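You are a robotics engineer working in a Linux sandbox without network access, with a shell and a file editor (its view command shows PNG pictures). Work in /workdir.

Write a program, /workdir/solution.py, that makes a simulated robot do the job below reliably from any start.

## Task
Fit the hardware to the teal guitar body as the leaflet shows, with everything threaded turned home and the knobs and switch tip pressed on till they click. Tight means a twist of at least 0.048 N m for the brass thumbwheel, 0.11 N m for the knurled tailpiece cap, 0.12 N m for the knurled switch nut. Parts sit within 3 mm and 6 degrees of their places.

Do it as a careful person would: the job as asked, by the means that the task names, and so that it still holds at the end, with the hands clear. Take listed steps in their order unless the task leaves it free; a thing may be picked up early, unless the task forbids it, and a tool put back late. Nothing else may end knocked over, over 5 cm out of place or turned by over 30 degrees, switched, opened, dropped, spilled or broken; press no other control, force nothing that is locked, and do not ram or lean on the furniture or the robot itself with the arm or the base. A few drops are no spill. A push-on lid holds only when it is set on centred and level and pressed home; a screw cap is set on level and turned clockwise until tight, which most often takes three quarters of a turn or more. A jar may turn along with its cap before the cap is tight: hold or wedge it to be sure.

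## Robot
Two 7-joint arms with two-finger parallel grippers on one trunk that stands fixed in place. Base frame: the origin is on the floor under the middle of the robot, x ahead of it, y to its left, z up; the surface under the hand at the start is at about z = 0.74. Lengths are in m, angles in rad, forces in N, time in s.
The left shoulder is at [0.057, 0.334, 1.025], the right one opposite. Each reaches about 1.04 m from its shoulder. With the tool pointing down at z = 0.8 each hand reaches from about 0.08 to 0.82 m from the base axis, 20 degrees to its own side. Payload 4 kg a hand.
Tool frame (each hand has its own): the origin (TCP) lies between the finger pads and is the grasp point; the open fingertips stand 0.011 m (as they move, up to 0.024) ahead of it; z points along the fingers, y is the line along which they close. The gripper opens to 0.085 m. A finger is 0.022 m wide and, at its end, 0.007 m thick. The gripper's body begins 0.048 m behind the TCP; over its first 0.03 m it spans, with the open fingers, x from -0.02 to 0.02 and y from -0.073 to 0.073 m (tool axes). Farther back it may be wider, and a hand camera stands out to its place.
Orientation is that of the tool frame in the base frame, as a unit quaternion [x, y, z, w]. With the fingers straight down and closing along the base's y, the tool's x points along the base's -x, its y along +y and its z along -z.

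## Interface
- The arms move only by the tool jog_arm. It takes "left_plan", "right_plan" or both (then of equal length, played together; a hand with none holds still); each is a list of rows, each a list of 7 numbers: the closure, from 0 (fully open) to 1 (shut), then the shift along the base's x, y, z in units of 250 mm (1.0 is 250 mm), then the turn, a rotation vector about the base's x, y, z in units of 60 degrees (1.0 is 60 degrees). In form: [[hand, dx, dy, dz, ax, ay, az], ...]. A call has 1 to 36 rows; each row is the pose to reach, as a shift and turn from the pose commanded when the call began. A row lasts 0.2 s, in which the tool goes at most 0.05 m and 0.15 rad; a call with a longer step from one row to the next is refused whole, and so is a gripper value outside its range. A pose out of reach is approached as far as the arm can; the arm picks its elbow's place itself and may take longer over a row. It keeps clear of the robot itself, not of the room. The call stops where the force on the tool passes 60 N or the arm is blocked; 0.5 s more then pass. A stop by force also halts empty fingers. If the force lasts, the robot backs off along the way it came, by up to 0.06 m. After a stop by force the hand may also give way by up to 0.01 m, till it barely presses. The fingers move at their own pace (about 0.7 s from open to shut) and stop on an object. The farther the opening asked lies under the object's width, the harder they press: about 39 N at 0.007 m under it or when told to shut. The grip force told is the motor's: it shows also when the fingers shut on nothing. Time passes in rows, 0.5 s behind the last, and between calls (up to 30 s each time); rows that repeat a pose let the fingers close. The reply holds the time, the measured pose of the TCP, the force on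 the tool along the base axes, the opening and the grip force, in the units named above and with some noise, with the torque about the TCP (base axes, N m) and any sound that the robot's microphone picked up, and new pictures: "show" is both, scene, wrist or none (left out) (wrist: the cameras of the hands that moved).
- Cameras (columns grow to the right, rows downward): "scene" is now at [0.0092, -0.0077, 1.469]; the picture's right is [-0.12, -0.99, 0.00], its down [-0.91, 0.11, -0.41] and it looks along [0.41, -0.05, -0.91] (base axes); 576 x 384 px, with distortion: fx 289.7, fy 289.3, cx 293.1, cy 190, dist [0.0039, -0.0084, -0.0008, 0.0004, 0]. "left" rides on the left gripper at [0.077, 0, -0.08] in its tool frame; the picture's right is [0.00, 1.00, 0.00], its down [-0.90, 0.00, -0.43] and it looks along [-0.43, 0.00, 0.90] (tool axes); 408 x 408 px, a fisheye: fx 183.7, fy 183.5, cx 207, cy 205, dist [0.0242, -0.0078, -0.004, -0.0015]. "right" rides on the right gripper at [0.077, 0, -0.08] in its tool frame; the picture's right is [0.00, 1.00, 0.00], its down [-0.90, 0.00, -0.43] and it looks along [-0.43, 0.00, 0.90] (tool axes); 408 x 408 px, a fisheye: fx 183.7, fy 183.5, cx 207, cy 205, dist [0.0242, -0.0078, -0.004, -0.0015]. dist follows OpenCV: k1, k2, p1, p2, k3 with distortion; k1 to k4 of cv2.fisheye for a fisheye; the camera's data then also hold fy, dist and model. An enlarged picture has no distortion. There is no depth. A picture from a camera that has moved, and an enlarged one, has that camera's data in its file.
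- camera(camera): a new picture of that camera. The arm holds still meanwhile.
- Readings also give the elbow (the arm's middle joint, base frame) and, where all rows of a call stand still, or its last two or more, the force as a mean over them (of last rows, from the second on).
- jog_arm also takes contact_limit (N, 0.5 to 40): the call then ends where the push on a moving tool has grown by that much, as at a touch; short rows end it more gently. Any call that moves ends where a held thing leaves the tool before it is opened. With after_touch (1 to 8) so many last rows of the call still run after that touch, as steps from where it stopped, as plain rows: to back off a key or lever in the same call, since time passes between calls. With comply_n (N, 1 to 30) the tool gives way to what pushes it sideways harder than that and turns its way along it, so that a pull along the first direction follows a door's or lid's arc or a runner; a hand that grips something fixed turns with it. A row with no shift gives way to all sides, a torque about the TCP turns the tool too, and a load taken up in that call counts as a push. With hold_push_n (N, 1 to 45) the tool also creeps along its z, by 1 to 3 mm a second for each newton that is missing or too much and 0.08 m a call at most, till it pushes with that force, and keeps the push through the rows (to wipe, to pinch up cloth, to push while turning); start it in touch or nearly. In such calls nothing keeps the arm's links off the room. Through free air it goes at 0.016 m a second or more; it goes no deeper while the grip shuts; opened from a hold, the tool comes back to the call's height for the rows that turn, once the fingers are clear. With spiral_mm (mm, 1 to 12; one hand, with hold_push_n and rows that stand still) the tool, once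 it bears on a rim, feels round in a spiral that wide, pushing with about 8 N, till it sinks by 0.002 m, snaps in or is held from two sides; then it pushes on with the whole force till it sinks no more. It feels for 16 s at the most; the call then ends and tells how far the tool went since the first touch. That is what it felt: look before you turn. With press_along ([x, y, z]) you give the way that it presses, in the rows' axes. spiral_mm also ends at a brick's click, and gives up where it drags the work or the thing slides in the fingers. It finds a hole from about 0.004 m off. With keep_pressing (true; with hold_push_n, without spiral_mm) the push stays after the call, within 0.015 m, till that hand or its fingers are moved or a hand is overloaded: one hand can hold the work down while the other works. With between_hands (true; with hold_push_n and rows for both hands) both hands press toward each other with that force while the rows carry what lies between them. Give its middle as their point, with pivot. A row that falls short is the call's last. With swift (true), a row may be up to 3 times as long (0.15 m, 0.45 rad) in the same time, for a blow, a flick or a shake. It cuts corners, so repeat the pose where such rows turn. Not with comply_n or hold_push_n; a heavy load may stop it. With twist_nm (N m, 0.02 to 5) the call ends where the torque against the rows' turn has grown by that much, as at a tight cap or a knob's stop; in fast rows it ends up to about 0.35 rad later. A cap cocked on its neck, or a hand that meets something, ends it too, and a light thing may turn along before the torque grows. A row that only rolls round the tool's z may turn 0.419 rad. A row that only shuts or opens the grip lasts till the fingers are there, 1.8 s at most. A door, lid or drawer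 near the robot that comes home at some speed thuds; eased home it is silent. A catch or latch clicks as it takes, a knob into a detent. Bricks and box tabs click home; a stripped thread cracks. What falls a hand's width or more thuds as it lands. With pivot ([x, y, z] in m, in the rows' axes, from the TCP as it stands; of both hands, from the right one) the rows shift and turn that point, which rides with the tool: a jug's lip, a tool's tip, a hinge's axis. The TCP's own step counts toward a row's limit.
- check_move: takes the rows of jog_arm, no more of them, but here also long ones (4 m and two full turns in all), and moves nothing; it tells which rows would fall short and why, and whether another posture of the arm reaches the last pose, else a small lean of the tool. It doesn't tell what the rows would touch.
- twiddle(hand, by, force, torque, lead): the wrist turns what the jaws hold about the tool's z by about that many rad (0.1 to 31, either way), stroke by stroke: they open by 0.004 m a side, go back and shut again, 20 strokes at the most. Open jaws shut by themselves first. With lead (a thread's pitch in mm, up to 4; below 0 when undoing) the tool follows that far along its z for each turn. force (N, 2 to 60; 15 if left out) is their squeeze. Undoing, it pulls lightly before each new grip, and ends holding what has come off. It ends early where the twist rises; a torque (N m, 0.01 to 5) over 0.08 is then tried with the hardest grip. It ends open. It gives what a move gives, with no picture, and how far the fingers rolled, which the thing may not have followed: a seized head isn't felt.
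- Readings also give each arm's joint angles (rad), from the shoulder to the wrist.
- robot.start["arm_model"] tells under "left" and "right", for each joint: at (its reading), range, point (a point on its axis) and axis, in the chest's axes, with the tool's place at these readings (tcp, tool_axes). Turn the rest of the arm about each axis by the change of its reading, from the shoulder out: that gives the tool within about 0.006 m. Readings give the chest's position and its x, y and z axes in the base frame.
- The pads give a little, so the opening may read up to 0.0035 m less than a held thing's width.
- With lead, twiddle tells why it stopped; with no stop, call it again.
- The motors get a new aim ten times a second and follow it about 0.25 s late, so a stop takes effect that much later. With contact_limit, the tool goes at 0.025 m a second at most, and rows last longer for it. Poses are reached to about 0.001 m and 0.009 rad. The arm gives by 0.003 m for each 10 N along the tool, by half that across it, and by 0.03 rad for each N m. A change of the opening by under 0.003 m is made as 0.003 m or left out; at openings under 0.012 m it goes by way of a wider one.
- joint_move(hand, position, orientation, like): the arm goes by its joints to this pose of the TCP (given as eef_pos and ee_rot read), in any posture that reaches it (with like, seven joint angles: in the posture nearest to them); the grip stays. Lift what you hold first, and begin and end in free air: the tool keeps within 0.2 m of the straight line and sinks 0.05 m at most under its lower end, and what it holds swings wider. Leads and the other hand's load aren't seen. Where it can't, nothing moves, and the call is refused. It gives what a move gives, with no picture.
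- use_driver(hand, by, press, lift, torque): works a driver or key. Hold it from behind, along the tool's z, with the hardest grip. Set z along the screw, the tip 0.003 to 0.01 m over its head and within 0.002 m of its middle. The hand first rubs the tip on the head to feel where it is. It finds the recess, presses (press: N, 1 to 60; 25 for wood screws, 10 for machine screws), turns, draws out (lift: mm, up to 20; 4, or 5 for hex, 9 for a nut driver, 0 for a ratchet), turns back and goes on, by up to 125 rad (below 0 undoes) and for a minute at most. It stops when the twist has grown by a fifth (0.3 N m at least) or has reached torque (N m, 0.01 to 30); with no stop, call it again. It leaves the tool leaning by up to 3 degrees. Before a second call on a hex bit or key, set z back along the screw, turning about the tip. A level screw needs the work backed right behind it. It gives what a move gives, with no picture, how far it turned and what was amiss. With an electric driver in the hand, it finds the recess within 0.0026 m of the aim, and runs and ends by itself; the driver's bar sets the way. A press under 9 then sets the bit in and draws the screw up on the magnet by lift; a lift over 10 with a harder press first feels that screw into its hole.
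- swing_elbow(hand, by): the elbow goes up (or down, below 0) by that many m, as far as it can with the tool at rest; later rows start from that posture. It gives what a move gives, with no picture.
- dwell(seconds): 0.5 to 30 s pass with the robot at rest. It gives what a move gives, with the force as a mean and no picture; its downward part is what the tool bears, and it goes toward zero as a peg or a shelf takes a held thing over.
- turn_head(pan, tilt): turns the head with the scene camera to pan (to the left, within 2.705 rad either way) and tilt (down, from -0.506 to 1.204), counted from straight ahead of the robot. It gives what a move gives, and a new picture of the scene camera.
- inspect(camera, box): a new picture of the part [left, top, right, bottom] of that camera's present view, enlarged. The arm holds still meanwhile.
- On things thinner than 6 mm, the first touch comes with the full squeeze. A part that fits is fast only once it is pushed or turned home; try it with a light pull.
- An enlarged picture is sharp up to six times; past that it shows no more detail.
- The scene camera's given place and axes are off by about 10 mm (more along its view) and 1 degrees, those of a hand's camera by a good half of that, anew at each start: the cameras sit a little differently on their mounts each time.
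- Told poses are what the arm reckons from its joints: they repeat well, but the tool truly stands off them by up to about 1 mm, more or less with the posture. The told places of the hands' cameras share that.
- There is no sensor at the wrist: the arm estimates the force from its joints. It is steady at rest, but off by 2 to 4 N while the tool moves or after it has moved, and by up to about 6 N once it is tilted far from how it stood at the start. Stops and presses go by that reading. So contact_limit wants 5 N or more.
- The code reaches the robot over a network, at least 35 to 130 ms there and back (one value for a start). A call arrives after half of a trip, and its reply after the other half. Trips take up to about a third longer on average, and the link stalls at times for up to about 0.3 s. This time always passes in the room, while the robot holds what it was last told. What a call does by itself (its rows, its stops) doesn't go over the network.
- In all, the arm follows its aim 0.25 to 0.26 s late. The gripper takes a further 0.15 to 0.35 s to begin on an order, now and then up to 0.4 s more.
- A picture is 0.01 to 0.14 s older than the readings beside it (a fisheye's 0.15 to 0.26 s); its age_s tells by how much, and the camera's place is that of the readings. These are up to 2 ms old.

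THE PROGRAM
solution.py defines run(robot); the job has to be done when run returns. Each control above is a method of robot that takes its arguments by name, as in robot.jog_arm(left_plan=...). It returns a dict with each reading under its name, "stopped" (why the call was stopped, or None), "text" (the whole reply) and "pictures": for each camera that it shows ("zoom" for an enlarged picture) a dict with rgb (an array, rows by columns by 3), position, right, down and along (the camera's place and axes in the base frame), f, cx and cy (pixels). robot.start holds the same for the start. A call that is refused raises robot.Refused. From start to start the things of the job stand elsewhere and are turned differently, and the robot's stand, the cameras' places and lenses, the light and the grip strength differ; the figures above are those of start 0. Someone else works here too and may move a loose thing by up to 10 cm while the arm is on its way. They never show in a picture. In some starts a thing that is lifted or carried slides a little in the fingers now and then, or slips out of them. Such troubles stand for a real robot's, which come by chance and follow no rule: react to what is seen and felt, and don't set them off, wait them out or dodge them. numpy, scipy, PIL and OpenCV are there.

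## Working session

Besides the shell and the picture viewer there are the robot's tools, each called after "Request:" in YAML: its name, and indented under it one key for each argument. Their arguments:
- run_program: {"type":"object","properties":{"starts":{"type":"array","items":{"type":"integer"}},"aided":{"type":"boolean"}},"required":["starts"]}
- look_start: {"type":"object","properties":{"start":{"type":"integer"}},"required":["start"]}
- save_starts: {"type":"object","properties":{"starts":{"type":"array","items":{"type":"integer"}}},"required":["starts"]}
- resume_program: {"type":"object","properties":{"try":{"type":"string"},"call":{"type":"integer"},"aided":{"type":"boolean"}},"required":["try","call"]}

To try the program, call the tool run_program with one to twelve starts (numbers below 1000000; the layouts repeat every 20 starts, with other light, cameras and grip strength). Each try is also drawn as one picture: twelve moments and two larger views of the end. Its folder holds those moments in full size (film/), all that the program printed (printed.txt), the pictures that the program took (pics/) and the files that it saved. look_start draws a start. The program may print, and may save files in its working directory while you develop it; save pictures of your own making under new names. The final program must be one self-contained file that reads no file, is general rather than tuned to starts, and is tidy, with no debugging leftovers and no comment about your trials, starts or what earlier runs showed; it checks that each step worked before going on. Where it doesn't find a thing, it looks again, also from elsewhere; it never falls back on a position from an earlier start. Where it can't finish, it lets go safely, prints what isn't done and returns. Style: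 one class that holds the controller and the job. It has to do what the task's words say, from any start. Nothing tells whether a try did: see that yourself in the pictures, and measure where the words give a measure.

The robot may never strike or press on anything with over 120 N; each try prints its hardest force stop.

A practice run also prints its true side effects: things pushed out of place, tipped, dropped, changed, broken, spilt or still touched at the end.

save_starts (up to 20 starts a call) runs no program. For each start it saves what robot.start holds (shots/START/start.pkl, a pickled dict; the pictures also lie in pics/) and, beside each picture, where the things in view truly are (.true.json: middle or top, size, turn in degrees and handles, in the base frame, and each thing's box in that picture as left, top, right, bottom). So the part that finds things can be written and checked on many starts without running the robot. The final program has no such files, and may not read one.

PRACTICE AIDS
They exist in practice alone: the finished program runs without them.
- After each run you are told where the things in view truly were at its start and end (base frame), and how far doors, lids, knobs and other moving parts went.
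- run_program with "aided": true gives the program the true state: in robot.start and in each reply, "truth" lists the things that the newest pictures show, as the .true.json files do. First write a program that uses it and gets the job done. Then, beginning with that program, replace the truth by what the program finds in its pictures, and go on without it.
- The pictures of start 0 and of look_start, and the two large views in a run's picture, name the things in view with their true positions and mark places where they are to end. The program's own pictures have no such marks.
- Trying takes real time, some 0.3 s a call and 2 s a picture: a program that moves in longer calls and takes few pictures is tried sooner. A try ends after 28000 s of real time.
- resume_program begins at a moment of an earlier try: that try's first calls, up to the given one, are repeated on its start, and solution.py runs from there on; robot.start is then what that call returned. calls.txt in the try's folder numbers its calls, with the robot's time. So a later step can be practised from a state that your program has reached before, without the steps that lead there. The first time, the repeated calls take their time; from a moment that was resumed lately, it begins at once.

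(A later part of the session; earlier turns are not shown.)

Request:
run_program:
  starts: [0,5,12]

```text
start 0: the program ran to its end; ended at 284 s after 229 calls; force stops 0; side effects: none; picture: runs/021_start0/film.png
truly, at the start (base frame, m): teal guitar body middle [0.465, -0.015, 0.774], turned -90.0 degrees; grey foam pad middle [0.405, -0.308, 0.754], turned 0.0 degrees; silver neck pickup middle [0.486, -0.323, 0.762], turned 0.0 degrees; cream pickup ring middle [0.61, -0.304, 0.752], turned 163.0 degrees; grey foam pad middle [0.386, -0.475, 0.751], turned 126.0 degrees; black bridge pickup middle [0.483, -0.492, 0.754], turned 99.0 degrees; cream pickup ring middle [0.589, -0.452, 0.752], turned -140.0 degrees; saddle bridge middle [0.505, 0.36, 0.754], turned 0.0 degrees; tailpiece bar middle [0.607, 0.379, 0.755], turned 92.0 degrees; round jack plate middle [0.599, 0.271, 0.761], turned 66.0 degrees; cream switch washer middle [0.335, -0.29, 0.756], turned 180.0 degrees; brass thumbwheel middle [0.43, 0.405, 0.757], turned 180.0 degrees; knurled tailpiece cap middle [0.488, 0.234, 0.755], turned -131.0 degrees; brass thumbwheel middle [0.43, 0.355, 0.757], turned 180.0 degrees; knurled tailpiece cap middle [0.474, 0.301, 0.755], turned -26.0 degrees; black volume knob middle [0.556, 0.439, 0.753], turned -9.0 degrees
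truly, at the end (base frame, m): teal guitar body middle [0.465, -0.015, 0.774], turned -90.0 degrees; grey foam pad middle [0.406, -0.308, 0.754], turned 0.0 degrees; silver neck pickup middle [0.487, -0.323, 0.762], turned 1.0 degrees; cream pickup ring middle [0.611, -0.303, 0.752], turned 164.0 degrees; grey foam pad middle [0.39, -0.476, 0.751], turned 130.0 degrees; black bridge pickup middle [0.483, -0.492, 0.754], turned 99.0 degrees; cream pickup ring middle [0.591, -0.451, 0.752], turned -140.0 degrees; saddle bridge middle [0.505, 0.36, 0.754], turned 0.0 degrees; tailpiece bar middle [0.607, 0.379, 0.755], turned 92.0 degrees; round jack plate middle [0.599, 0.271, 0.761], turned 66.0 degrees; cream switch washer middle [0.338, -0.534, 0.741], turned -60.0 degrees; brass thumbwheel middle [0.43, 0.405, 0.757], turned 180.0 degrees; knurled tailpiece cap middle [0.488, 0.234, 0.755], turned -131.0 degrees; brass thumbwheel middle [0.43, 0.355, 0.757], turned 180.0 degrees; knurled tailpiece cap middle [0.474, 0.301, 0.755], turned -26.0 degrees; black volume knob middle [0.556, 0.439, 0.753], turned -9.0 degrees
(6, 0.8, 0, 2) [('edge', np.float64(-0.16), 0.98, 'washer', [-19.89, -0.28, 0.74], 0), ('press', 8.8), ('moved', [1.4, -0.0, -0.2]), ('edge', np.float64(-0.36), 0.98, 'washer', [-8.58, -0.14, 0.7], 0), ('short', 0.4, [11.2, -0.2, 19.3]), ('grip', 0.0, 27.7), ('up', 0.0, 28.1)]
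(4.5, 0.8, 0, 2) [('edge', np.float64(0.0), 0.0, 'washer', [-57.23, 35.13, 0.49], 0), ('press', 7.1), ('moved', [1.8, -0.6, -0.3]), ('edge', np.float64(-0.62), 0.76, 'washer', [-8.38, 36.24, 0.02], 0), ('short', 0.1, [11.2, 36.2, 19.1]), ('grip', 0.0, 28.8), ('up', 0.0, 31.7)]
(3, 0.8, 0, 2) [('edge', np.float64(-0.57), 0.71, 'washer', [-14.4, 34.92, 0.75], 0), ('press', 8.1), ('moved', [3.3, -0.0, -0.4]), ('edge', np.float64(-0.5), 0.63, 'washer', [-3.17, 35.31, -0.55], 19), ('short', 5.2, [11.4, 35.7, 24.1]), ('grip', 6.7, 37.8), ('up', 0.0, 31.3)]
(2, 0.8, 0, 2) [('edge', np.float64(-2.81), 0.48, 'washer', [-5.67, 49.31, -3.07], 18), ('press', 6.7), ('moved', [1.9, -0.3, -0.9]), ('edge', np.float64(-2.75), 0.31, 'washer', [-4.07, 49.75, -3.35], 18), ('short', -0.4, [11.7, 50.2, 18.6]), ('grip', 0.0, 32.3), ('up', 0.0, 31.3)]
(1, 0.8, 0, 2) [('edge', np.float64(-2.43), 0.53, 'washer', [-34.94, 112.55, -6.93], 0), ('press', 0.2), ('moved', [-0.4, -0.6, -3.0]), ('edge', np.float64(-2.06), 0.11, 'washer', [-35.89, 112.16, -6.53], 0), ('short', -0.4, [12.2, 112.3, 18.6]), ('grip', 0.0, 27.9), ('up', 0.0, 27.7)]

start 5: the program ran to its end; ended at 212 s after 172 calls; force stops 0; side effects: none; picture: runs/021_start5/film.png
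truly, at the start (base frame, m): teal guitar body middle [0.569, -0.014, 0.774], turned -88.0 degrees; grey foam pad middle [0.503, -0.281, 0.754], turned -109.0 degrees; silver neck pickup middle [0.59, -0.308, 0.762], turned 0.0 degrees; cream pickup ring middle [0.678, -0.305, 0.752], turned 0.0 degrees; grey foam pad middle [0.448, -0.469, 0.752], turned 125.0 degrees; black bridge pickup middle [0.595, -0.493, 0.758], turned -167.0 degrees; cream pickup ring middle [0.678, -0.415, 0.752], turned 0.0 degrees; saddle bridge middle [0.617, 0.434, 0.754], turned -40.0 degrees; tailpiece bar middle [0.711, 0.341, 0.755], turned 5.0 degrees; round jack plate middle [0.712, 0.248, 0.761], turned -77.0 degrees; cream switch washer middle [0.435, -0.29, 0.756], turned -180.0 degrees; brass thumbwheel middle [0.53, 0.405, 0.757], turned 180.0 degrees; knurled tailpiece cap middle [0.577, 0.308, 0.755], turned -8.0 degrees; brass thumbwheel middle [0.53, 0.355, 0.757], turned -180.0 degrees; knurled tailpiece cap middle [0.568, 0.263, 0.755], turned -144.0 degrees; black volume knob middle [0.623, 0.362, 0.756], turned -2.0 degrees
truly, at the end (base frame, m): teal guitar body middle [0.569, -0.014, 0.774], turned -88.0 degrees; grey foam pad middle [0.503, -0.281, 0.754], turned -109.0 degrees; silver neck pickup middle [0.59, -0.308, 0.762], turned 0.0 degrees; cream pickup ring middle [0.679, -0.305, 0.752], turned 0.0 degrees; grey foam pad middle [0.449, -0.469, 0.752], turned 124.0 degrees; black bridge pickup middle [0.595, -0.493, 0.758], turned -167.0 degrees; cream pickup ring middle [0.679, -0.415, 0.752], turned 0.0 degrees; saddle bridge middle [0.617, 0.434, 0.754], turned -40.0 degrees; tailpiece bar middle [0.711, 0.341, 0.755], turned 5.0 degrees; round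 jack plate middle [0.712, 0.248, 0.761], turned -77.0 degrees; cream switch washer middle [0.431, -0.422, 0.749], turned 129.0 degrees; brass thumbwheel middle [0.53, 0.405, 0.757], turned 180.0 degrees; knurled tailpiece cap middle [0.577, 0.308, 0.755], turned -8.0 degrees; brass thumbwheel middle [0.53, 0.355, 0.757], turned -180.0 degrees; knurled tailpiece cap middle [0.568, 0.263, 0.755], turned -144.0 degrees; black volume knob middle [0.623, 0.362, 0.756], turned -2.0 degrees
(6, 0.8, 26, 4) [('edge', np.float64(-0.33), 0.9, 'washer', [-19.11, -0.42, 1.35], 0), ('press', 13.8), ('moved', [4.8, -0.5, -0.1]), ('edge', np.float64(-0.47), 0.88, 'washer', [-7.4, 0.18, 0.77], 0), ('short', 0.2, [11.4, -0.0, 19.1]), ('grip', 25.5, 0.2), ('up', 25.5, 0.1)]
(4.5, 0.8, 26, 4) [('edge', np.float64(-0.53), 0.86, 'washer', [-7.53, -0.21, 1.11], 0), ('press', 11.7), ('moved', [3.5, 0.0, -0.6]), ('edge', np.float64(-0.35), 0.83, 'washer', [-5.79, 0.09, 0.92], 0), ('short', 5.7, [11.3, 0.4, 24.7]), ('grip', 25.9, 1.4), ('up', 25.5, 0.1)]
(3, 0.8, 26, 4) [('edge', np.float64(-0.97), 0.88, 'washer', [-6.92, 0.09, 0.41], 0), ('press', 10.8), ('moved', [3.0, 0.1, -0.6]), ('edge', np.float64(-0.91), 0.89, 'washer', [-3.6, 0.06, 0.84], 0), ('short', 0.6, [11.5, -0.5, 19.5]), ('grip', 26.9, 3.5), ('up', 26.9, 3.2)]
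(2, 0.8, 26, 4) [('edge', np.float64(-0.73), 0.88, 'washer', [-4.66, -0.02, 0.52], 0), ('press', 13.8), ('moved', [2.5, -0.2, -0.3]), ('edge', np.float64(-0.89), 0.89, 'washer', [-1.9, -0.42, 1.09], 0), ('short', 0.7, [11.2, -0.9, 19.6]), ('grip', 28.0, 4.3), ('up', 28.0, 4.7)]
(1, 0.8, 26, 4) [('edge', np.float64(-1.0), 0.87, 'washer', [-28.73, -0.6, 1.44], 0), ('press', 12.4), ('moved', [3.1, -0.6, -0.5]), ('edge', np.float64(-1.0), 0.89, 'washer', [-3.35, -0.36, 0.41], 0), ('short', -0.3, [11.5, -0.1, 18.7]), ('grip', 27.3, 4.5), ('up', 27.3, 4.7)]

start 12: the program ran to its end; ended at 150 s after 117 calls; force stops 0; side effects: gb washer is still touched; picture: runs/021_start12/film.png
truly, at the start (base frame, m): teal guitar body middle [0.583, 0.037, 0.774], turned -92.0 degrees; grey foam pad middle [0.545, -0.267, 0.754], turned 23.0 degrees; silver neck pickup middle [0.64, -0.258, 0.762], turned 0.0 degrees; cream pickup ring middle [0.79, -0.271, 0.75], turned -73.0 degrees; grey foam pad middle [0.521, -0.356, 0.754], turned 72.0 degrees; black bridge pickup middle [0.603, -0.456, 0.754], turned -68.0 degrees; cream pickup ring middle [0.779, -0.373, 0.751], turned 142.0 degrees; saddle bridge middle [0.655, 0.41, 0.754], turned 0.0 degrees; tailpiece bar middle [0.735, 0.455, 0.755], turned 153.0 degrees; round jack plate middle [0.846, 0.329, 0.753], turned -176.0 degrees; cream switch washer middle [0.485, -0.24, 0.756], turned 180.0 degrees; brass thumbwheel middle [0.58, 0.455, 0.757], turned 180.0 degrees; knurled tailpiece cap middle [0.606, 0.355, 0.755], turned -112.0 degrees; brass thumbwheel middle [0.58, 0.405, 0.757], turned 180.0 degrees; knurled tailpiece cap middle [0.615, 0.288, 0.755], turned 66.0 degrees; black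 volume knob middle [0.5, 0.458, 0.756], turned 180.0 degrees
truly, at the end (base frame, m): teal guitar body middle [0.583, 0.037, 0.774], turned -92.0 degrees; grey foam pad middle [0.545, -0.267, 0.754], turned 23.0 degrees; silver neck pickup middle [0.64, -0.258, 0.762], turned 0.0 degrees; cream pickup ring middle [0.79, -0.271, 0.75], turned -73.0 degrees; grey foam pad middle [0.521, -0.356, 0.754], turned 72.0 degrees; black bridge pickup middle [0.603, -0.456, 0.754], turned -68.0 degrees; cream pickup ring middle [0.78, -0.373, 0.751], turned 142.0 degrees; saddle bridge middle [0.655, 0.41, 0.754], turned 0.0 degrees; tailpiece bar middle [0.735, 0.455, 0.755], turned 153.0 degrees; round jack plate middle [0.846, 0.329, 0.753], turned -176.0 degrees; cream switch washer middle [0.442, -0.374, 0.756], turned 143.0 degrees; brass thumbwheel middle [0.58, 0.455, 0.757], turned 180.0 degrees; knurled tailpiece cap middle [0.606, 0.355, 0.755], turned -112.0 degrees; brass thumbwheel middle [0.58, 0.405, 0.757], turned 180.0 degrees; knurled tailpiece cap middle [0.615, 0.288, 0.755], turned 66.0 degrees; black volume knob middle [0.5, 0.458, 0.756], turned 180.0 degrees
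(3, 2.0, 0, 1) [('edge', np.float64(-0.63), 0.87, 'washer', [-19.25, 0.05, 1.05], 0), ('press', 2.0), ('moved', [0.1, -0.2, -0.6]), ('edge', np.float64(-0.6), 0.87, 'washer', [-11.45, 0.0, 0.34], 0), ('short', -0.7, [13.0, 0.0, 18.2]), ('grip', 0.0, 26.9), ('up', 0.0, 26.6)]
(3, 0.3, 0, 1) [('edge', np.float64(-0.76), 0.85, 'washer', [-14.12, -0.54, 0.97], 0), ('press', 2.1), ('moved', [0.7, 0.1, -0.6]), ('edge', np.float64(-0.54), 0.86, 'washer', [-5.95, -0.73, 0.16], 0), ('short', 5.0, [10.7, -0.5, 24.0]), ('grip', 0.0, 23.5), ('up', 0.0, 27.2)]
[('edge', np.float64(-0.67), 0.82, 'washer', [-6.01, 2.14, 0.87], 0), ('press', 1.8), ('moved', [0.4, -0.0, -0.6]), ('edge', np.float64(-0.6), 0.82, 'washer', [7.6, 1.97, -2.35], 19), (np.float64(11.060094567065317), True), 28.400000000000002]
```

```bash
cd /workdir; ls; wc -l src/*; cat build.sh; cat ed.py
```

```text
__pycache__
build.sh
dev.py
devbase.py
devtail.py
ed.py
exp1.py
exp10.py
exp2.py
exp3.py
exp4.py
exp5.py
exp6.py
exp7.py
exp8.py
exp9.py
found
lg.sh
lib0.py
m_body.py
m_body2.py
m_body3.py
m_fing.py
m_outline.py
m_parts.py
m_posts.py
m_shapes2.py
mock0.py
mont.py
offl.py
old
par0.pkl
par1.pkl
par2.pkl
par3.pkl
pics
runs
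seed.py
shots
solution.py
src
start0
stats.py
strips.py
t_col.py
t_crop.py
t_find.py
t_leaf.py
t_ortho.py
t_pol.py
truth.pkl
   238 src/core.py
     6 src/end.py
   265 src/find.py
   145 src/fit.py
   179 src/grasp.py
   315 src/job.py
   345 src/motion.py
   237 src/see.py
   167 src/shapes.py
  1897 total
#!/bin/bash
# build.sh [extra files appended after devtail]  |  build.sh final
cd /workdir
F="src/core.py src/shapes.py src/fit.py src/find.py src/motion.py src/see.py src/grasp.py src/job.py"
if [ "$1" = final ]; then cat $F src/end.py | grep -v -E '^\s*self\.(note|show|note_reply)\(' > solution.py; else cat $F devtail.py "${@:-src/end.py}" > solution.py; fi
python3 -m py_compile solution.py
def sub(f, a, b, n=1):
    s=open(f).read()
    assert s.count(a)>=1, (f,a)
    if n==1: assert s.count(a)==1, (f,a,s.count(a))
    open(f,'w').write(s.replace(a,b))
C='/workdir/src/core.py'; M='/workdir/src/motion.py'; S='/workdir/src/see.py'; G='/workdir/src/grasp.py'; J='/workdir/src/job.py'; F='/workdir/src/find.py'; H='/workdir/src/shapes.py'; FIT='/workdir/src/fit.py'
```

```bash
cd /workdir; cat src/core.py src/shapes.py
```

```text
import itertools
import math

import cv2
import numpy as np
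from scipy.spatial.transform import Rotation


class Record:
    def __init__(self, **fields):
        vars(self).update(fields)


# ---------------------------------------------------------------- poses (4x4, mm and rad)

UP = np.array([0.0, 0.0, 1.0])


def pose(p=(0, 0, 0), turn=(0, 0, 0)):
    T = np.eye(4)
    T[:3, :3] = cv2.Rodrigues(np.array(turn, float))[0]
    T[:3, 3] = p
    return T


def shift(x=0.0, y=0.0, z=0.0):
    return pose((x, y, z))


def spin(x=0.0, y=0.0, z=0.0):
    return pose(turn=(x, y, z))


def inverse(T):
    return np.linalg.inv(T)


def apply(T, points):
    return np.asarray(points, float) @ T[:3, :3].T + T[:3, 3]


def turn_of(T):
    return Rotation.from_matrix(T[:3, :3]).as_rotvec()


def twist_of(T):
    return np.r_[T[:3, 3], turn_of(T)]


def placed(T, p):
    out = T.copy()
    out[:3, 3] = p
    return out


def between(A, B, share):
    return placed(pose(turn=share * turn_of(B @ inverse(A))) @ A, A[:3, 3] + share * (B[:3, 3] - A[:3, 3]))


def heading(v):
    return math.atan2(v[1], v[0])


def wrap(angle, period=2 * math.pi):
    return (angle + period / 2) % period - period / 2


def norm(v):
    return float(np.linalg.norm(v))


def unit(v):
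    return v / max(norm(v), 1e-9)


# ---------------------------------------------------------------- solids and their edges

def solid(profile, at=(0, 0), core=(0, 0), hollow=False, rims=None, sides=True, knurled=False):
    """A rectangle of half sizes `core`, widened by the radii of `profile`: (radius, height) pairs.

    `rims` lists the profile's corners that show as edges even inside its outline (all of them if left out).
    """
    profile = np.array(profile, float)
    return Record(at=np.array(at, float), core=np.array(core, float), r=profile[:, 0], z=profile[:, 1],
                  hollow=hollow, rims=range(len(profile)) if rims is None else rims, sides=sides, knurled=knurled)


def inside(solids, points, margin=0.0):
    """Which points lie in the solids grown by `margin`; hollow ones cut into those before them."""
    x, y, z = points[..., 0], points[..., 1], points[..., 2]
    hit = np.zeros(x.shape, bool)
    for s in solids:
        grow = -margin if s.hollow else margin
        ends = abs(margin) if s.hollow and margin < 0 else grow
        dx, dy = np.abs(x - s.at[0]) - s.core[0], np.abs(y - s.at[1]) - s.core[1]
        out = np.hypot(np.maximum(dx, 0), np.maximum(dy, 0)) + np.minimum(np.maximum(dx, dy), 0)
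        here = (z >= s.z[0] - ends) & (z <= s.z[-1] + ends) & (out <= np.interp(z, s.z, s.r) + grow)
        hit = hit & ~here if s.hollow else hit | here
    return hit


def rim_samples(s, k, step):
    """Points and tangents round the k-th corner of a solid's profile."""
    r, (a, b) = s.r[k], s.core
    count = max(int(r * math.pi / 2 / step + 0.5), 0 if a or b else 3)
    points, tangents = [], []
    for q, (sx, sy) in enumerate(((1, 1), (-1, 1), (-1, -1), (1, -1))):
        t = (q + (np.arange(count) + 0.5) / max(count, 1)) * math.pi / 2
        points.append(np.c_[sx * a + r * np.cos(t), sy * b + r * np.sin(t)])
        tangents.append(np.c_[-np.sin(t), np.cos(t)])
        half = b if q % 2 else a
        n = int(2 * half / step + 0.5)
        t = ((np.arange(n) + 0.5) / max(n, 1) * 2 - 1) * half
        edge = np.full(n, sx * (a + r) if q % 2 else sy * (b + r))
        points.append(np.c_[edge, t] if q % 2 else np.c_[t, edge])
        tangents.append(np.tile((0.0, 1.0) if q % 2 else (1.0, 0.0), (n, 1)))
    points, tangents = np.vstack(points) + s.at, np.vstack(tangents)
    return np.c_[points, np.full(len(points), s.z[k])], np.c_[tangents, np.zeros(len(points))]


def side_samples(s, eye, step):
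    """Points and tangents along the two outlines that a solid's wall shows from `eye`."""
    points, tangents = [np.zeros((0, 3))], [np.zeros((0, 3))]
    for r0, z0, r1, z1 in zip(s.r, s.z, s.r[1:], s.z[1:]):
        n = int((z1 - z0) / step + 0.3)
        for sign in (1, -1) if n else ():
            corner = s.at
            for _ in range(2):
                d = eye[:2] - corner
                cos = (r0 + (r1 - r0) / (z1 - z0) * (eye[2] - z0)) / max(norm(d), 1e-6)
                angle = heading(d) + sign * math.acos(min(1.0, max(-1.0, cos)))
                out = np.array([math.cos(angle), math.sin(angle)])
                corner = s.at + np.sign(out) * s.core
            if abs(cos) < 0.9:
                a, b = np.r_[corner + r0 * out, z0], np.r_[corner + r1 * out, z1]
                points.append(a + np.outer((np.arange(n) + 0.5) / n, b - a))
                tangents.append(np.tile((b - a) / norm(b - a), (n, 1)))
    return np.vstack(points), np.vstack(tangents)


def horizon_samples(s, k, eye, step):
    """The stretch of a rim that lies on the solid's outline as seen from `eye`."""
    points, tangents = rim_samples(s, k, step)
    ray = eye - points
    out = ray[:, 0] * tangents[:, 1] - ray[:, 1] * tangents[:, 0]
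    r, z = np.r_[-1, s.r, -1], np.r_[s.z[0], s.z, s.z[-1]]
    below, above = (out * (z[i + 1] - z[i]) > ray[:, 2] * (r[i + 1] - r[i]) for i in (k, k + 1))
    return points[below != above], tangents[below != above]


def knurl_samples(s, eye, step):
    """A few of the ridges on a knurled wall that faces `eye`."""
    angles = heading(eye) + np.array([-0.7, -0.25, 0.25, 0.7] if math.hypot(*eye[:2]) > 1.3 * abs(eye[2]) else [])
    points = [(s.r[0] * math.cos(a), s.r[0] * math.sin(a), z) for a in angles for z in np.arange(s.z[0] + 2, s.z[-1] - 1, step)]
    return np.reshape(points, (-1, 3)), np.tile(UP, (len(points), 1))


def all_edges(solids, eye, step):
    pieces = [rim_samples(s, k, step) for s in solids for k in s.rims]
    for s in solids:
        if s.sides and not s.hollow:
            pieces += [horizon_samples(s, k, eye, step) for k in range(len(s.z)) if k not in s.rims]
            pieces += [side_samples(s, eye, step)] + ([knurl_samples(s, eye, step)] if s.knurled else [])
    return np.vstack([p for p, _ in pieces]), np.vstack([t for _, t in pieces])


def hidden(solids, points, eye, margin=-0.15):
    """Which points have one of the solids between them and `eye`."""
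    ray = eye - points
    ray /= np.linalg.norm(ray, axis=1, keepdims=True)
    steps = np.r_[0.6, np.arange(1.2, 20, 1.4), np.geomspace(21, 110, 8)]
    return inside(solids, points[:, None] + ray[:, None] * steps[:, None], margin).any(axis=1)


# ---------------------------------------------------------------- pictures

def camera_pose(picture):
    axes = np.column_stack([picture[k] for k in ("right", "down", "along")])
    u, _, vt = np.linalg.svd(axes)
    T = np.eye(4)
    T[:3, :3], T[:3, 3] = u @ vt, 1000 * np.array(picture["position"])
    return T


def project(lens, points):
    """Pixels of points given in the camera's frame."""
    x, y, z = points[..., 0], points[..., 1], points[..., 2]
    if lens.dist is None:
        scale = 1 / np.maximum(z, 1.0)
    else:
        r = np.maximum(np.hypot(x, y), 1e-9)
        t = np.arctan2(r, z)
        scale = t * (1 + sum(k * t ** (2 * i + 2) for i, k in enumerate(lens.dist))) / r
    return np.stack([lens.cx + lens.fx * x * scale, lens.cy + lens.fy * y * scale], axis=-1)


def lens_of(picture):
    fisheye = picture.get("model") == "fisheye"
    return Record(fx=picture["f"], fy=picture.get("fy", picture["f"]), cx=picture["cx"], cy=picture["cy"],
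                  dist=list(picture["dist"]) if fisheye else None, size=picture["rgb"].shape[1::-1])


def prepare(rgb):
    """The picture smoothed and brought to a common brightness, and the gradient that its grain gives."""
    image = cv2.GaussianBlur(rgb.astype(np.float32), (0, 0), 0.8)
    image *= 130 / max(float(np.percentile(image.max(axis=2), 60)), 60.0)
    slope = np.linalg.norm(image[1:-1, 2:] - image[1:-1, :-2], axis=2) / 2
    return image, float(np.percentile(slope, 40))


def sample(image, pixels):
    flat = pixels.reshape(len(pixels), -1, 2).astype(np.float32)
    values = cv2.remap(image, flat, None, cv2.INTER_LINEAR, borderMode=cv2.BORDER_REPLICATE)
    return values.reshape(pixels.shape[:-1] + image.shape[2:])


def in_frame(lens, pixels, border=2):
    return ((pixels >= border) & (pixels <= np.array(lens.size) - 1 - border)).all(axis=-1)


def edge_strength(view, pixels, normals, reach):
    """How clearly (0 to 1) an edge crosses each normal at every whole pixel within `reach`."""
    along = normals[:, ::-1] * (1, -1)
    across = np.arange(-reach - 2, reach + 3)
    taps = np.linspace(-2.4, 2.4, 5)
    grid = (pixels[:, None, None] + across[:, None, None] * normals[:, None, None]
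            + taps[:, None] * along[:, None, None])
    colours = sample(view.image, grid)
    slope = (colours[:, 2:] - colours[:, :-2]) / 2
    level = np.linalg.norm(slope.mean(axis=2), axis=-1)
    aslant = np.linalg.norm(colours[:, 1:-1, -1] - colours[:, 1:-1, 0], axis=-1) / 4.8
    peak = (level[:, 1:-1] >= level[:, :-2]) & (level[:, 1:-1] > level[:, 2:])
    bend = np.minimum(level[:, :-2] - 2 * level[:, 1:-1] + level[:, 2:], -1e-6)
    offset = across[2:-2] + np.clip((level[:, :-2] - level[:, 2:]) / (2 * bend), -0.5, 0.5)
    clear = np.maximum(level - 0.7 * aslant - 0.6 * view.grain, 0)[:, 1:-1]
    return peak * clear / (clear + 2.0 + view.grain), offset


# ---------------------------------------------------------------- what the things look like (mm)

def block(a, b, corner, z0, z1, **options):
    return solid([(corner, z0), (corner, z1)], core=(a - corner, b - corner), **options)


def drum(r, z0, z1, **options):
    return solid([(r, z0), (r, z1)], **options)


def pin(r, z0, z1, at):
    return solid([(r, z0), (r, z1 - 1), (r - 1, z1)], at=at, rims=[1, 2])


def poles(r, z):
    return [drum(r, z - 0.1, z, at=(10.2 * i - 25.5, y), rims=[1], sides=False) for i in range(6) for y in (9.5, -9.5)]


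def kind(name, hand, solids, half, height, tone, wall, span, bite, usual=(0,), fallen=(), rights=30, flips=False, bonus=0.0):
    """A sort of part: z is its way up, x its length; `flips` if it looks the same upside down.

    The pads take it by a `wall` (from and to which height), `span` apart and best `bite` deep. It rests at some
    `usual` tilts and at others once `fallen`; let go at a tilt under `rights` it stands up. `bonus` favours it over
    plainer shapes in a search.
    """
    return Record(name=name, hand=hand, solids=solids, half=half, height=height, tone=tone, wall=wall, span=span, bite=bite,
                  usual=usual, rests=usual + fallen, rights=rights, flips=flips, bonus=bonus, round=half[0] == half[1])


TIPPED = 30
TONES = {"grey": ((0.28, 0.6), (0.85, 1.12), (0.75, 1.15)), "metal": ((0.22, 2), (0.75, 1.15), (0.42, 1.2)),
         "silver": ((0.45, 2), (0.75, 1.15), (0.42, 1.2)), "black": ((0, 0.27), (0.75, 1.2), (0.55, 1.3)),
         "cream": ((0.35, 2), (0.8, 1.08), (0.5, 0.92)), "brass": ((0.35, 2), (0.7, 1.05), (0.25, 0.8)),
         "amber": ((0.35, 2), (0.4, 0.78), (0, 0.27))}
PAD = kind("foam pad", "right", [block(32.9, 16.8, 0.5, 0, 11.8)], (33, 17), 12, "grey", (0, 11.8), 33.6, 6.8, fallen=(90,), rights=45, flips=True)
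SILVER = kind("silver pickup", "right", [block(34.7, 18.8, 3, 0, 27.5)] + poles(2.45, 27.7),
              (35, 19), 28, "silver", (0, 27.5), 37.6, 9, fallen=(90, 180, 270), rights=40, bonus=0.15)
BLACK = kind("black pickup", "right", [block(34.9, 18.9, 3, 0, 24.1)]
             + [block(34.9, 9.15, 9.15, 24.1, 27.3, at=(0, y), rims=[1]) for y in (9.5, -9.5)] + poles(2.35, 27.8),
             (35, 19), 28, "black", (0, 24.1), 37.8, 6.1, fallen=(90, 180, 270), rights=40, bonus=0.1)
RING = kind("pickup ring", "right", [block(43.8, 23.3, 3, 0, 8.9), block(35.7, 19.7, 2, 0, 8.9, hollow=True)],
            (44, 23.5), 9, "cream", (0, 8.9), 46.6, 7.4, rights=50, flips=True, bonus=0.15)
WHEEL = kind("thumbwheel", "left", [drum(8.8, 0, 5), drum(2.65, 0, 5, hollow=True)],
             (9, 9), 5, "brass", (0, 5), 17.6, 5.5, fallen=(90, 180), rights=45, flips=True)
BRIDGE = kind("saddle bridge", "left", [block(43.8, 6.75, 0.3, 0, 8.8), block(30, 4, 0.3, 8.8, 10, rims=[1])]
              + [drum(3.15, 0, 8.8, at=(x, 0), hollow=True) for x in (37, -37)],
              (44, 7), 10, "metal", (0, 8.8), 13.5, 7.3, (0, 90), (180, 270), rights=42, bonus=0.08)
BAR = kind("tailpiece", "left", [block(50.7, 8.85, 0.3, 0, 13.7)] + [drum(4.6, 0, 13.7, at=(x, 0), hollow=True) for x in (41, -41)],
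           (51, 9), 14, "metal", (0, 13.7), 17.7, 11.7, (0, 90), rights=42, flips=True)
CAP = kind("tailpiece cap", "left", [drum(7.85, 0, 13.8, knurled=True), drum(4.1, 0, 10, hollow=True, rims=[0])],
           (8, 8), 14, "metal", (0, 13.8), 15.7, 11.8, (0, TIPPED, 90, 180), rights=36)
JACK = kind("jack plate", "left", [solid([(8.1, 0), (9.6, 1.3), (9.6, 19.5)], rims=[1]),
                                   solid([(16, 19.5), (16, 20.3), (15, 21.6)], rims=[2]), drum(7.5, 21.6, 24.1),
                                   drum(4.6, 24.1, 25.4, rims=[1]), drum(3.2, 10, 25.4, hollow=True, rims=[1])],
            (16, 16), 25.4, "metal", (19.5, 21), 32, 4, (0, 71), rights=12, bonus=0.15)
WASHER = kind("switch washer", "right", [drum(15, 0, 2), drum(6.4, 0, 2, hollow=True)],
              (15, 15), 2, "cream", (0, 2), 30, 4.5, rights=50, flips=True)
NUT = kind("switch nut", "right", [drum(9.7, 0, 6), drum(6.3, 0, 6, hollow=True)],
           (10, 10), 6, "metal", (0, 6), 19.4, 5.8, fallen=(90, 180), rights=45, flips=True)
KNOB = [solid([(11.3, 0), (11.9, 0.6), (11.55, 14), (10.2, 16.2)], rims=[0, 3]), drum(5.8, 16.2, 16.6, rims=[1], sides=False),
        drum(3.1, 0, 12, hollow=True, rims=[0])]
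AMBER, VOLUME = (kind(tone + " knob", "left", KNOB, (11.8, 11.8), 16.6, tone, (0.6, 14), 23.5, 11, (0, TIPPED, 90, 180), rights=35, bonus=0.08)
                 for tone in ("amber", "black"))
TIP = kind("switch tip", "right", [solid([(3.8, 0), (5, 4.2), (5, 13.9), (3.8, 17.2)], rims=[0, 3]), drum(2.1, 0, 10, hollow=True, rims=[0])],
           (5, 5), 17.2, "cream", (4.2, 13.9), 10, 9.9, (0, 90, 180), rights=11)

# The body's frame lies in its face: x across, y toward the tail.
BODY_HEIGHT = 44.0
CAVITY_DEPTH = 26.0
BRIDGE_CAVITY, NECK_CAVITY = (0, 29.3), (0, -56.7)
POSTS, STUDS = [(37, 81.3), (-37, 81.3)], [(41, 129.3), (-41, 129.3)]
POTS = [(-114, 133.3), (-118, 85.3), (-104, 38.3), (-90, -8.7)]
SWITCH, JACK_HOLE = (-92, -60.7), (-72, 173.3)
FITTINGS = (
    [s for at in POSTS for s in (drum(5.2, 0, 2.5, at=at, rims=[1], sides=False), pin(2.45, 2.5, 19, at))]
    + [s for at in STUDS for s in (drum(7, 0, 3, at=at, rims=[1], sides=False), pin(3.95, 3, 25, at))]
    + [s for at in POTS for s in (drum(5.5, 0, 2, at=at, rims=[], sides=False), pin(2.95, 2, 16, at))]
    + [solid([(5.95, 0), (5.95, 7.2), (5.3, 7.9)], at=SWITCH, rims=[0, 2]), drum(3.4, 7.9, 13.4, at=SWITCH, rims=[1]),
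       pin(1.95, 13.4, 26, SWITCH)])
RECESSES = (
    [block(36, 20, 3, -CAVITY_DEPTH, 0, at=at, hollow=True, rims=[1]) for at in (BRIDGE_CAVITY, NECK_CAVITY)]
    + [block(28, 37, 3, -15.7, 0, at=(0, -135), hollow=True, rims=[]),
       drum(10.3, -25, 0, at=JACK_HOLE, hollow=True, rims=[1])]
    + [drum(2.1, -15.8, -15.7, at=(x, y), hollow=True, rims=[1]) for x in (18, -18) for y in (-110.7, -152.7)])
BODY = [block(110, 190, 1, -BODY_HEIGHT, 0, rims=[], sides=False)] + RECESSES + FITTINGS
OUTLINE = np.array([(x, y, 0.0) for x, y in (
    (-86, 206), (-118, 186), (-138, 166), (-153, 136), (-158, 105), (-154, 71), (-132, 6), (-126, -48), (-131, -119),
    (-124, -148), (-112, -158), (-100, -156), (-74, -128), (-62, -125), (-48, -131), (-40, -146), (-34, -171), (33, -172),
    (43, -156), (58, -160), (69, -172), (78, -200), (92, -219), (108, -212), (119, -198), (128, -170), (128, -142),
    (110, -70), (108, -44), (114, -16), (144, 39), (156, 74), (158, 112), (148, 148), (120, 182), (88, 204), (44, 216),
    (0, 220), (-55, 214))])


def beyond_rim(body, point):
    """How far outside the body's outline a point lies."""
    return -cv2.pointPolygonTest(np.float32(OUTLINE[:, :2]), tuple(apply(inverse(body), (*point[:2], 0))[:2]), True)


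BOARD_HEIGHT, STAND_HEIGHT = 8.0, 7.0
BOARD = [block(160, 100, 0.5, 0, BOARD_HEIGHT, rims=[1], sides=False)]
LEAFLET = [block(153, 211, 0.5, -3, 0, at=(153, 0), rims=[1], sides=False)]
LEAFLET_LEAN = spin(y=-math.pi / 3)
RAG_HEIGHT = 130.0
CAMERA_BOX = (30, -25, -130), (105, 25, -68)
WRIST_BOX = (-48, -48, -360), (48, 48, -200)
CABINET = [block(500, 150, 1, 0, 330, at=(0, -450))]


def tip_reach(width):
    """How far the fingertips stand ahead of the TCP."""
    return math.sqrt(59.2 ** 2 - (width / 2 - 4.9) ** 2) - 33.4


def gripper_boxes(width):
    """The hand as boxes in the tool's frame: their low and high corners."""
    y, z = width / 2, tip_reach(width)
    half = [((-11, y, z - 37.5), (11, y + 6.7, z)), ((-7, y + 6, z - 38), (7, y + 11, z - 3)),
            ((-7, y + 6, z - 38), (7, y + 15, z - 9)), ((-14, y + 1, z - 60), (14, y + 19, z - 36)),
            ((-20, y + 1, -60), (20, y + 33, z - 42)), ((-20, 0, -90), (20, max(y + 33, 64), -48))]
    boxes = half + [((lo[0], -hi[1], lo[2]), (hi[0], -lo[1], hi[2])) for lo, hi in half]
    return np.array(boxes + [((-40, -44, -200), (40, 44, -80))], float)


def finger_edges(width):
    """Points and tangents on the edges of the pads that a hand's own camera sees."""
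    tip = tip_reach(width)
    back, lines = tip - 37.5, []
    for side in (1, -1):
        face, seam, outer = (side * (width / 2 + y) for y in (0.05, 1.65, 6.65))
        lines += [((11, seam, back), (11, seam, tip - 5), 14), ((11, outer, back), (11, outer, tip - 5), 14),
                  ((-11, face, back), (-11, face, tip - 5), 14), ((11, face, back), (11, outer, back), 6),
                  ((-6, face, tip), (6, face, tip), 8), ((9.6, face, tip - 1.4), (9.6, outer, tip - 1.4), 6),
                  ((-11, face, back), (-11, seam, back), 2), ((11, face, back), (-11, face, back), 8)]
    points = np.vstack([a + np.outer((np.arange(n) + 0.5) / n, np.subtract(b, a)) for a, b, n in lines])
    tangents = np.vstack([np.tile(np.subtract(b, a) / norm(np.subtract(b, a)), (n, 1)) for a, b, n in lines])
    return points, tangents


def gripper_skin(width):
    """Points all over the hand, its camera and the wrist, in the tool's frame."""
    points = []
    for low, high in [*gripper_boxes(width), CAMERA_BOX, WRIST_BOX]:
        counts = np.ceil(np.subtract(high, low) / (4 if high[2] > -10 else 9 if high[2] > -150 else 24)).astype(int) + 1
        grid = np.stack(np.meshgrid(*map(np.linspace, low, high, counts)), axis=-1).reshape(-1, 3)
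        points.append(grid[((grid == low) | (grid == high)).any(axis=1)])
    return np.vstack(points)


def seat(kind, at, home, entry, rest=None, tips=None, twist=None):
    """A part's place on the body, with the heights of its foot: `home`, at the `entry`, and at `rest` when only laid on.

    One that doesn't get home by itself is pressed on, or turned with the fingertips at `tips` up to a `twist` (N m).
    """
    return Record(kind=kind, pose=shift(*at, home), entry=entry, rest=home if rest is None else rest, tips=tips, twist=twist,
                  pressed=rest is not None and twist is None, part=None, fast=False, felt=False, done=False)


def leaflet_steps():
    return ([seat(PAD, at, -CAVITY_DEPTH, 0) for at in (BRIDGE_CAVITY, NECK_CAVITY)]
            + [seat(BLACK, BRIDGE_CAVITY, -14, 0), seat(SILVER, NECK_CAVITY, -14, 0)]
            + [seat(RING, at, 0, 13) for at in (BRIDGE_CAVITY, NECK_CAVITY)]
            + [seat(WHEEL, at, 3, 19, 6.7, 2.5, 0.09) for at in POSTS]
            + [seat(BAR, (0, STUDS[0][1]), 3, 25), seat(BRIDGE, (0, POSTS[0][1]), 8, 19)]
            + [seat(CAP, at, 17.3, 25, 22.7, 19.5, 0.15) for at in STUDS]
            + [seat(JACK, JACK_HOLE, -19.5, 0), seat(WASHER, SWITCH, 0, 8), seat(NUT, SWITCH, 2, 8, 7.4, 3.8, 0.165)]
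            + [seat(kind, at, 3.2, 16, 4.3) for kind, at in zip((AMBER, AMBER, VOLUME, VOLUME), POTS)]
            + [seat(TIP, SWITCH, 14.2, 26, 21.5)])
```

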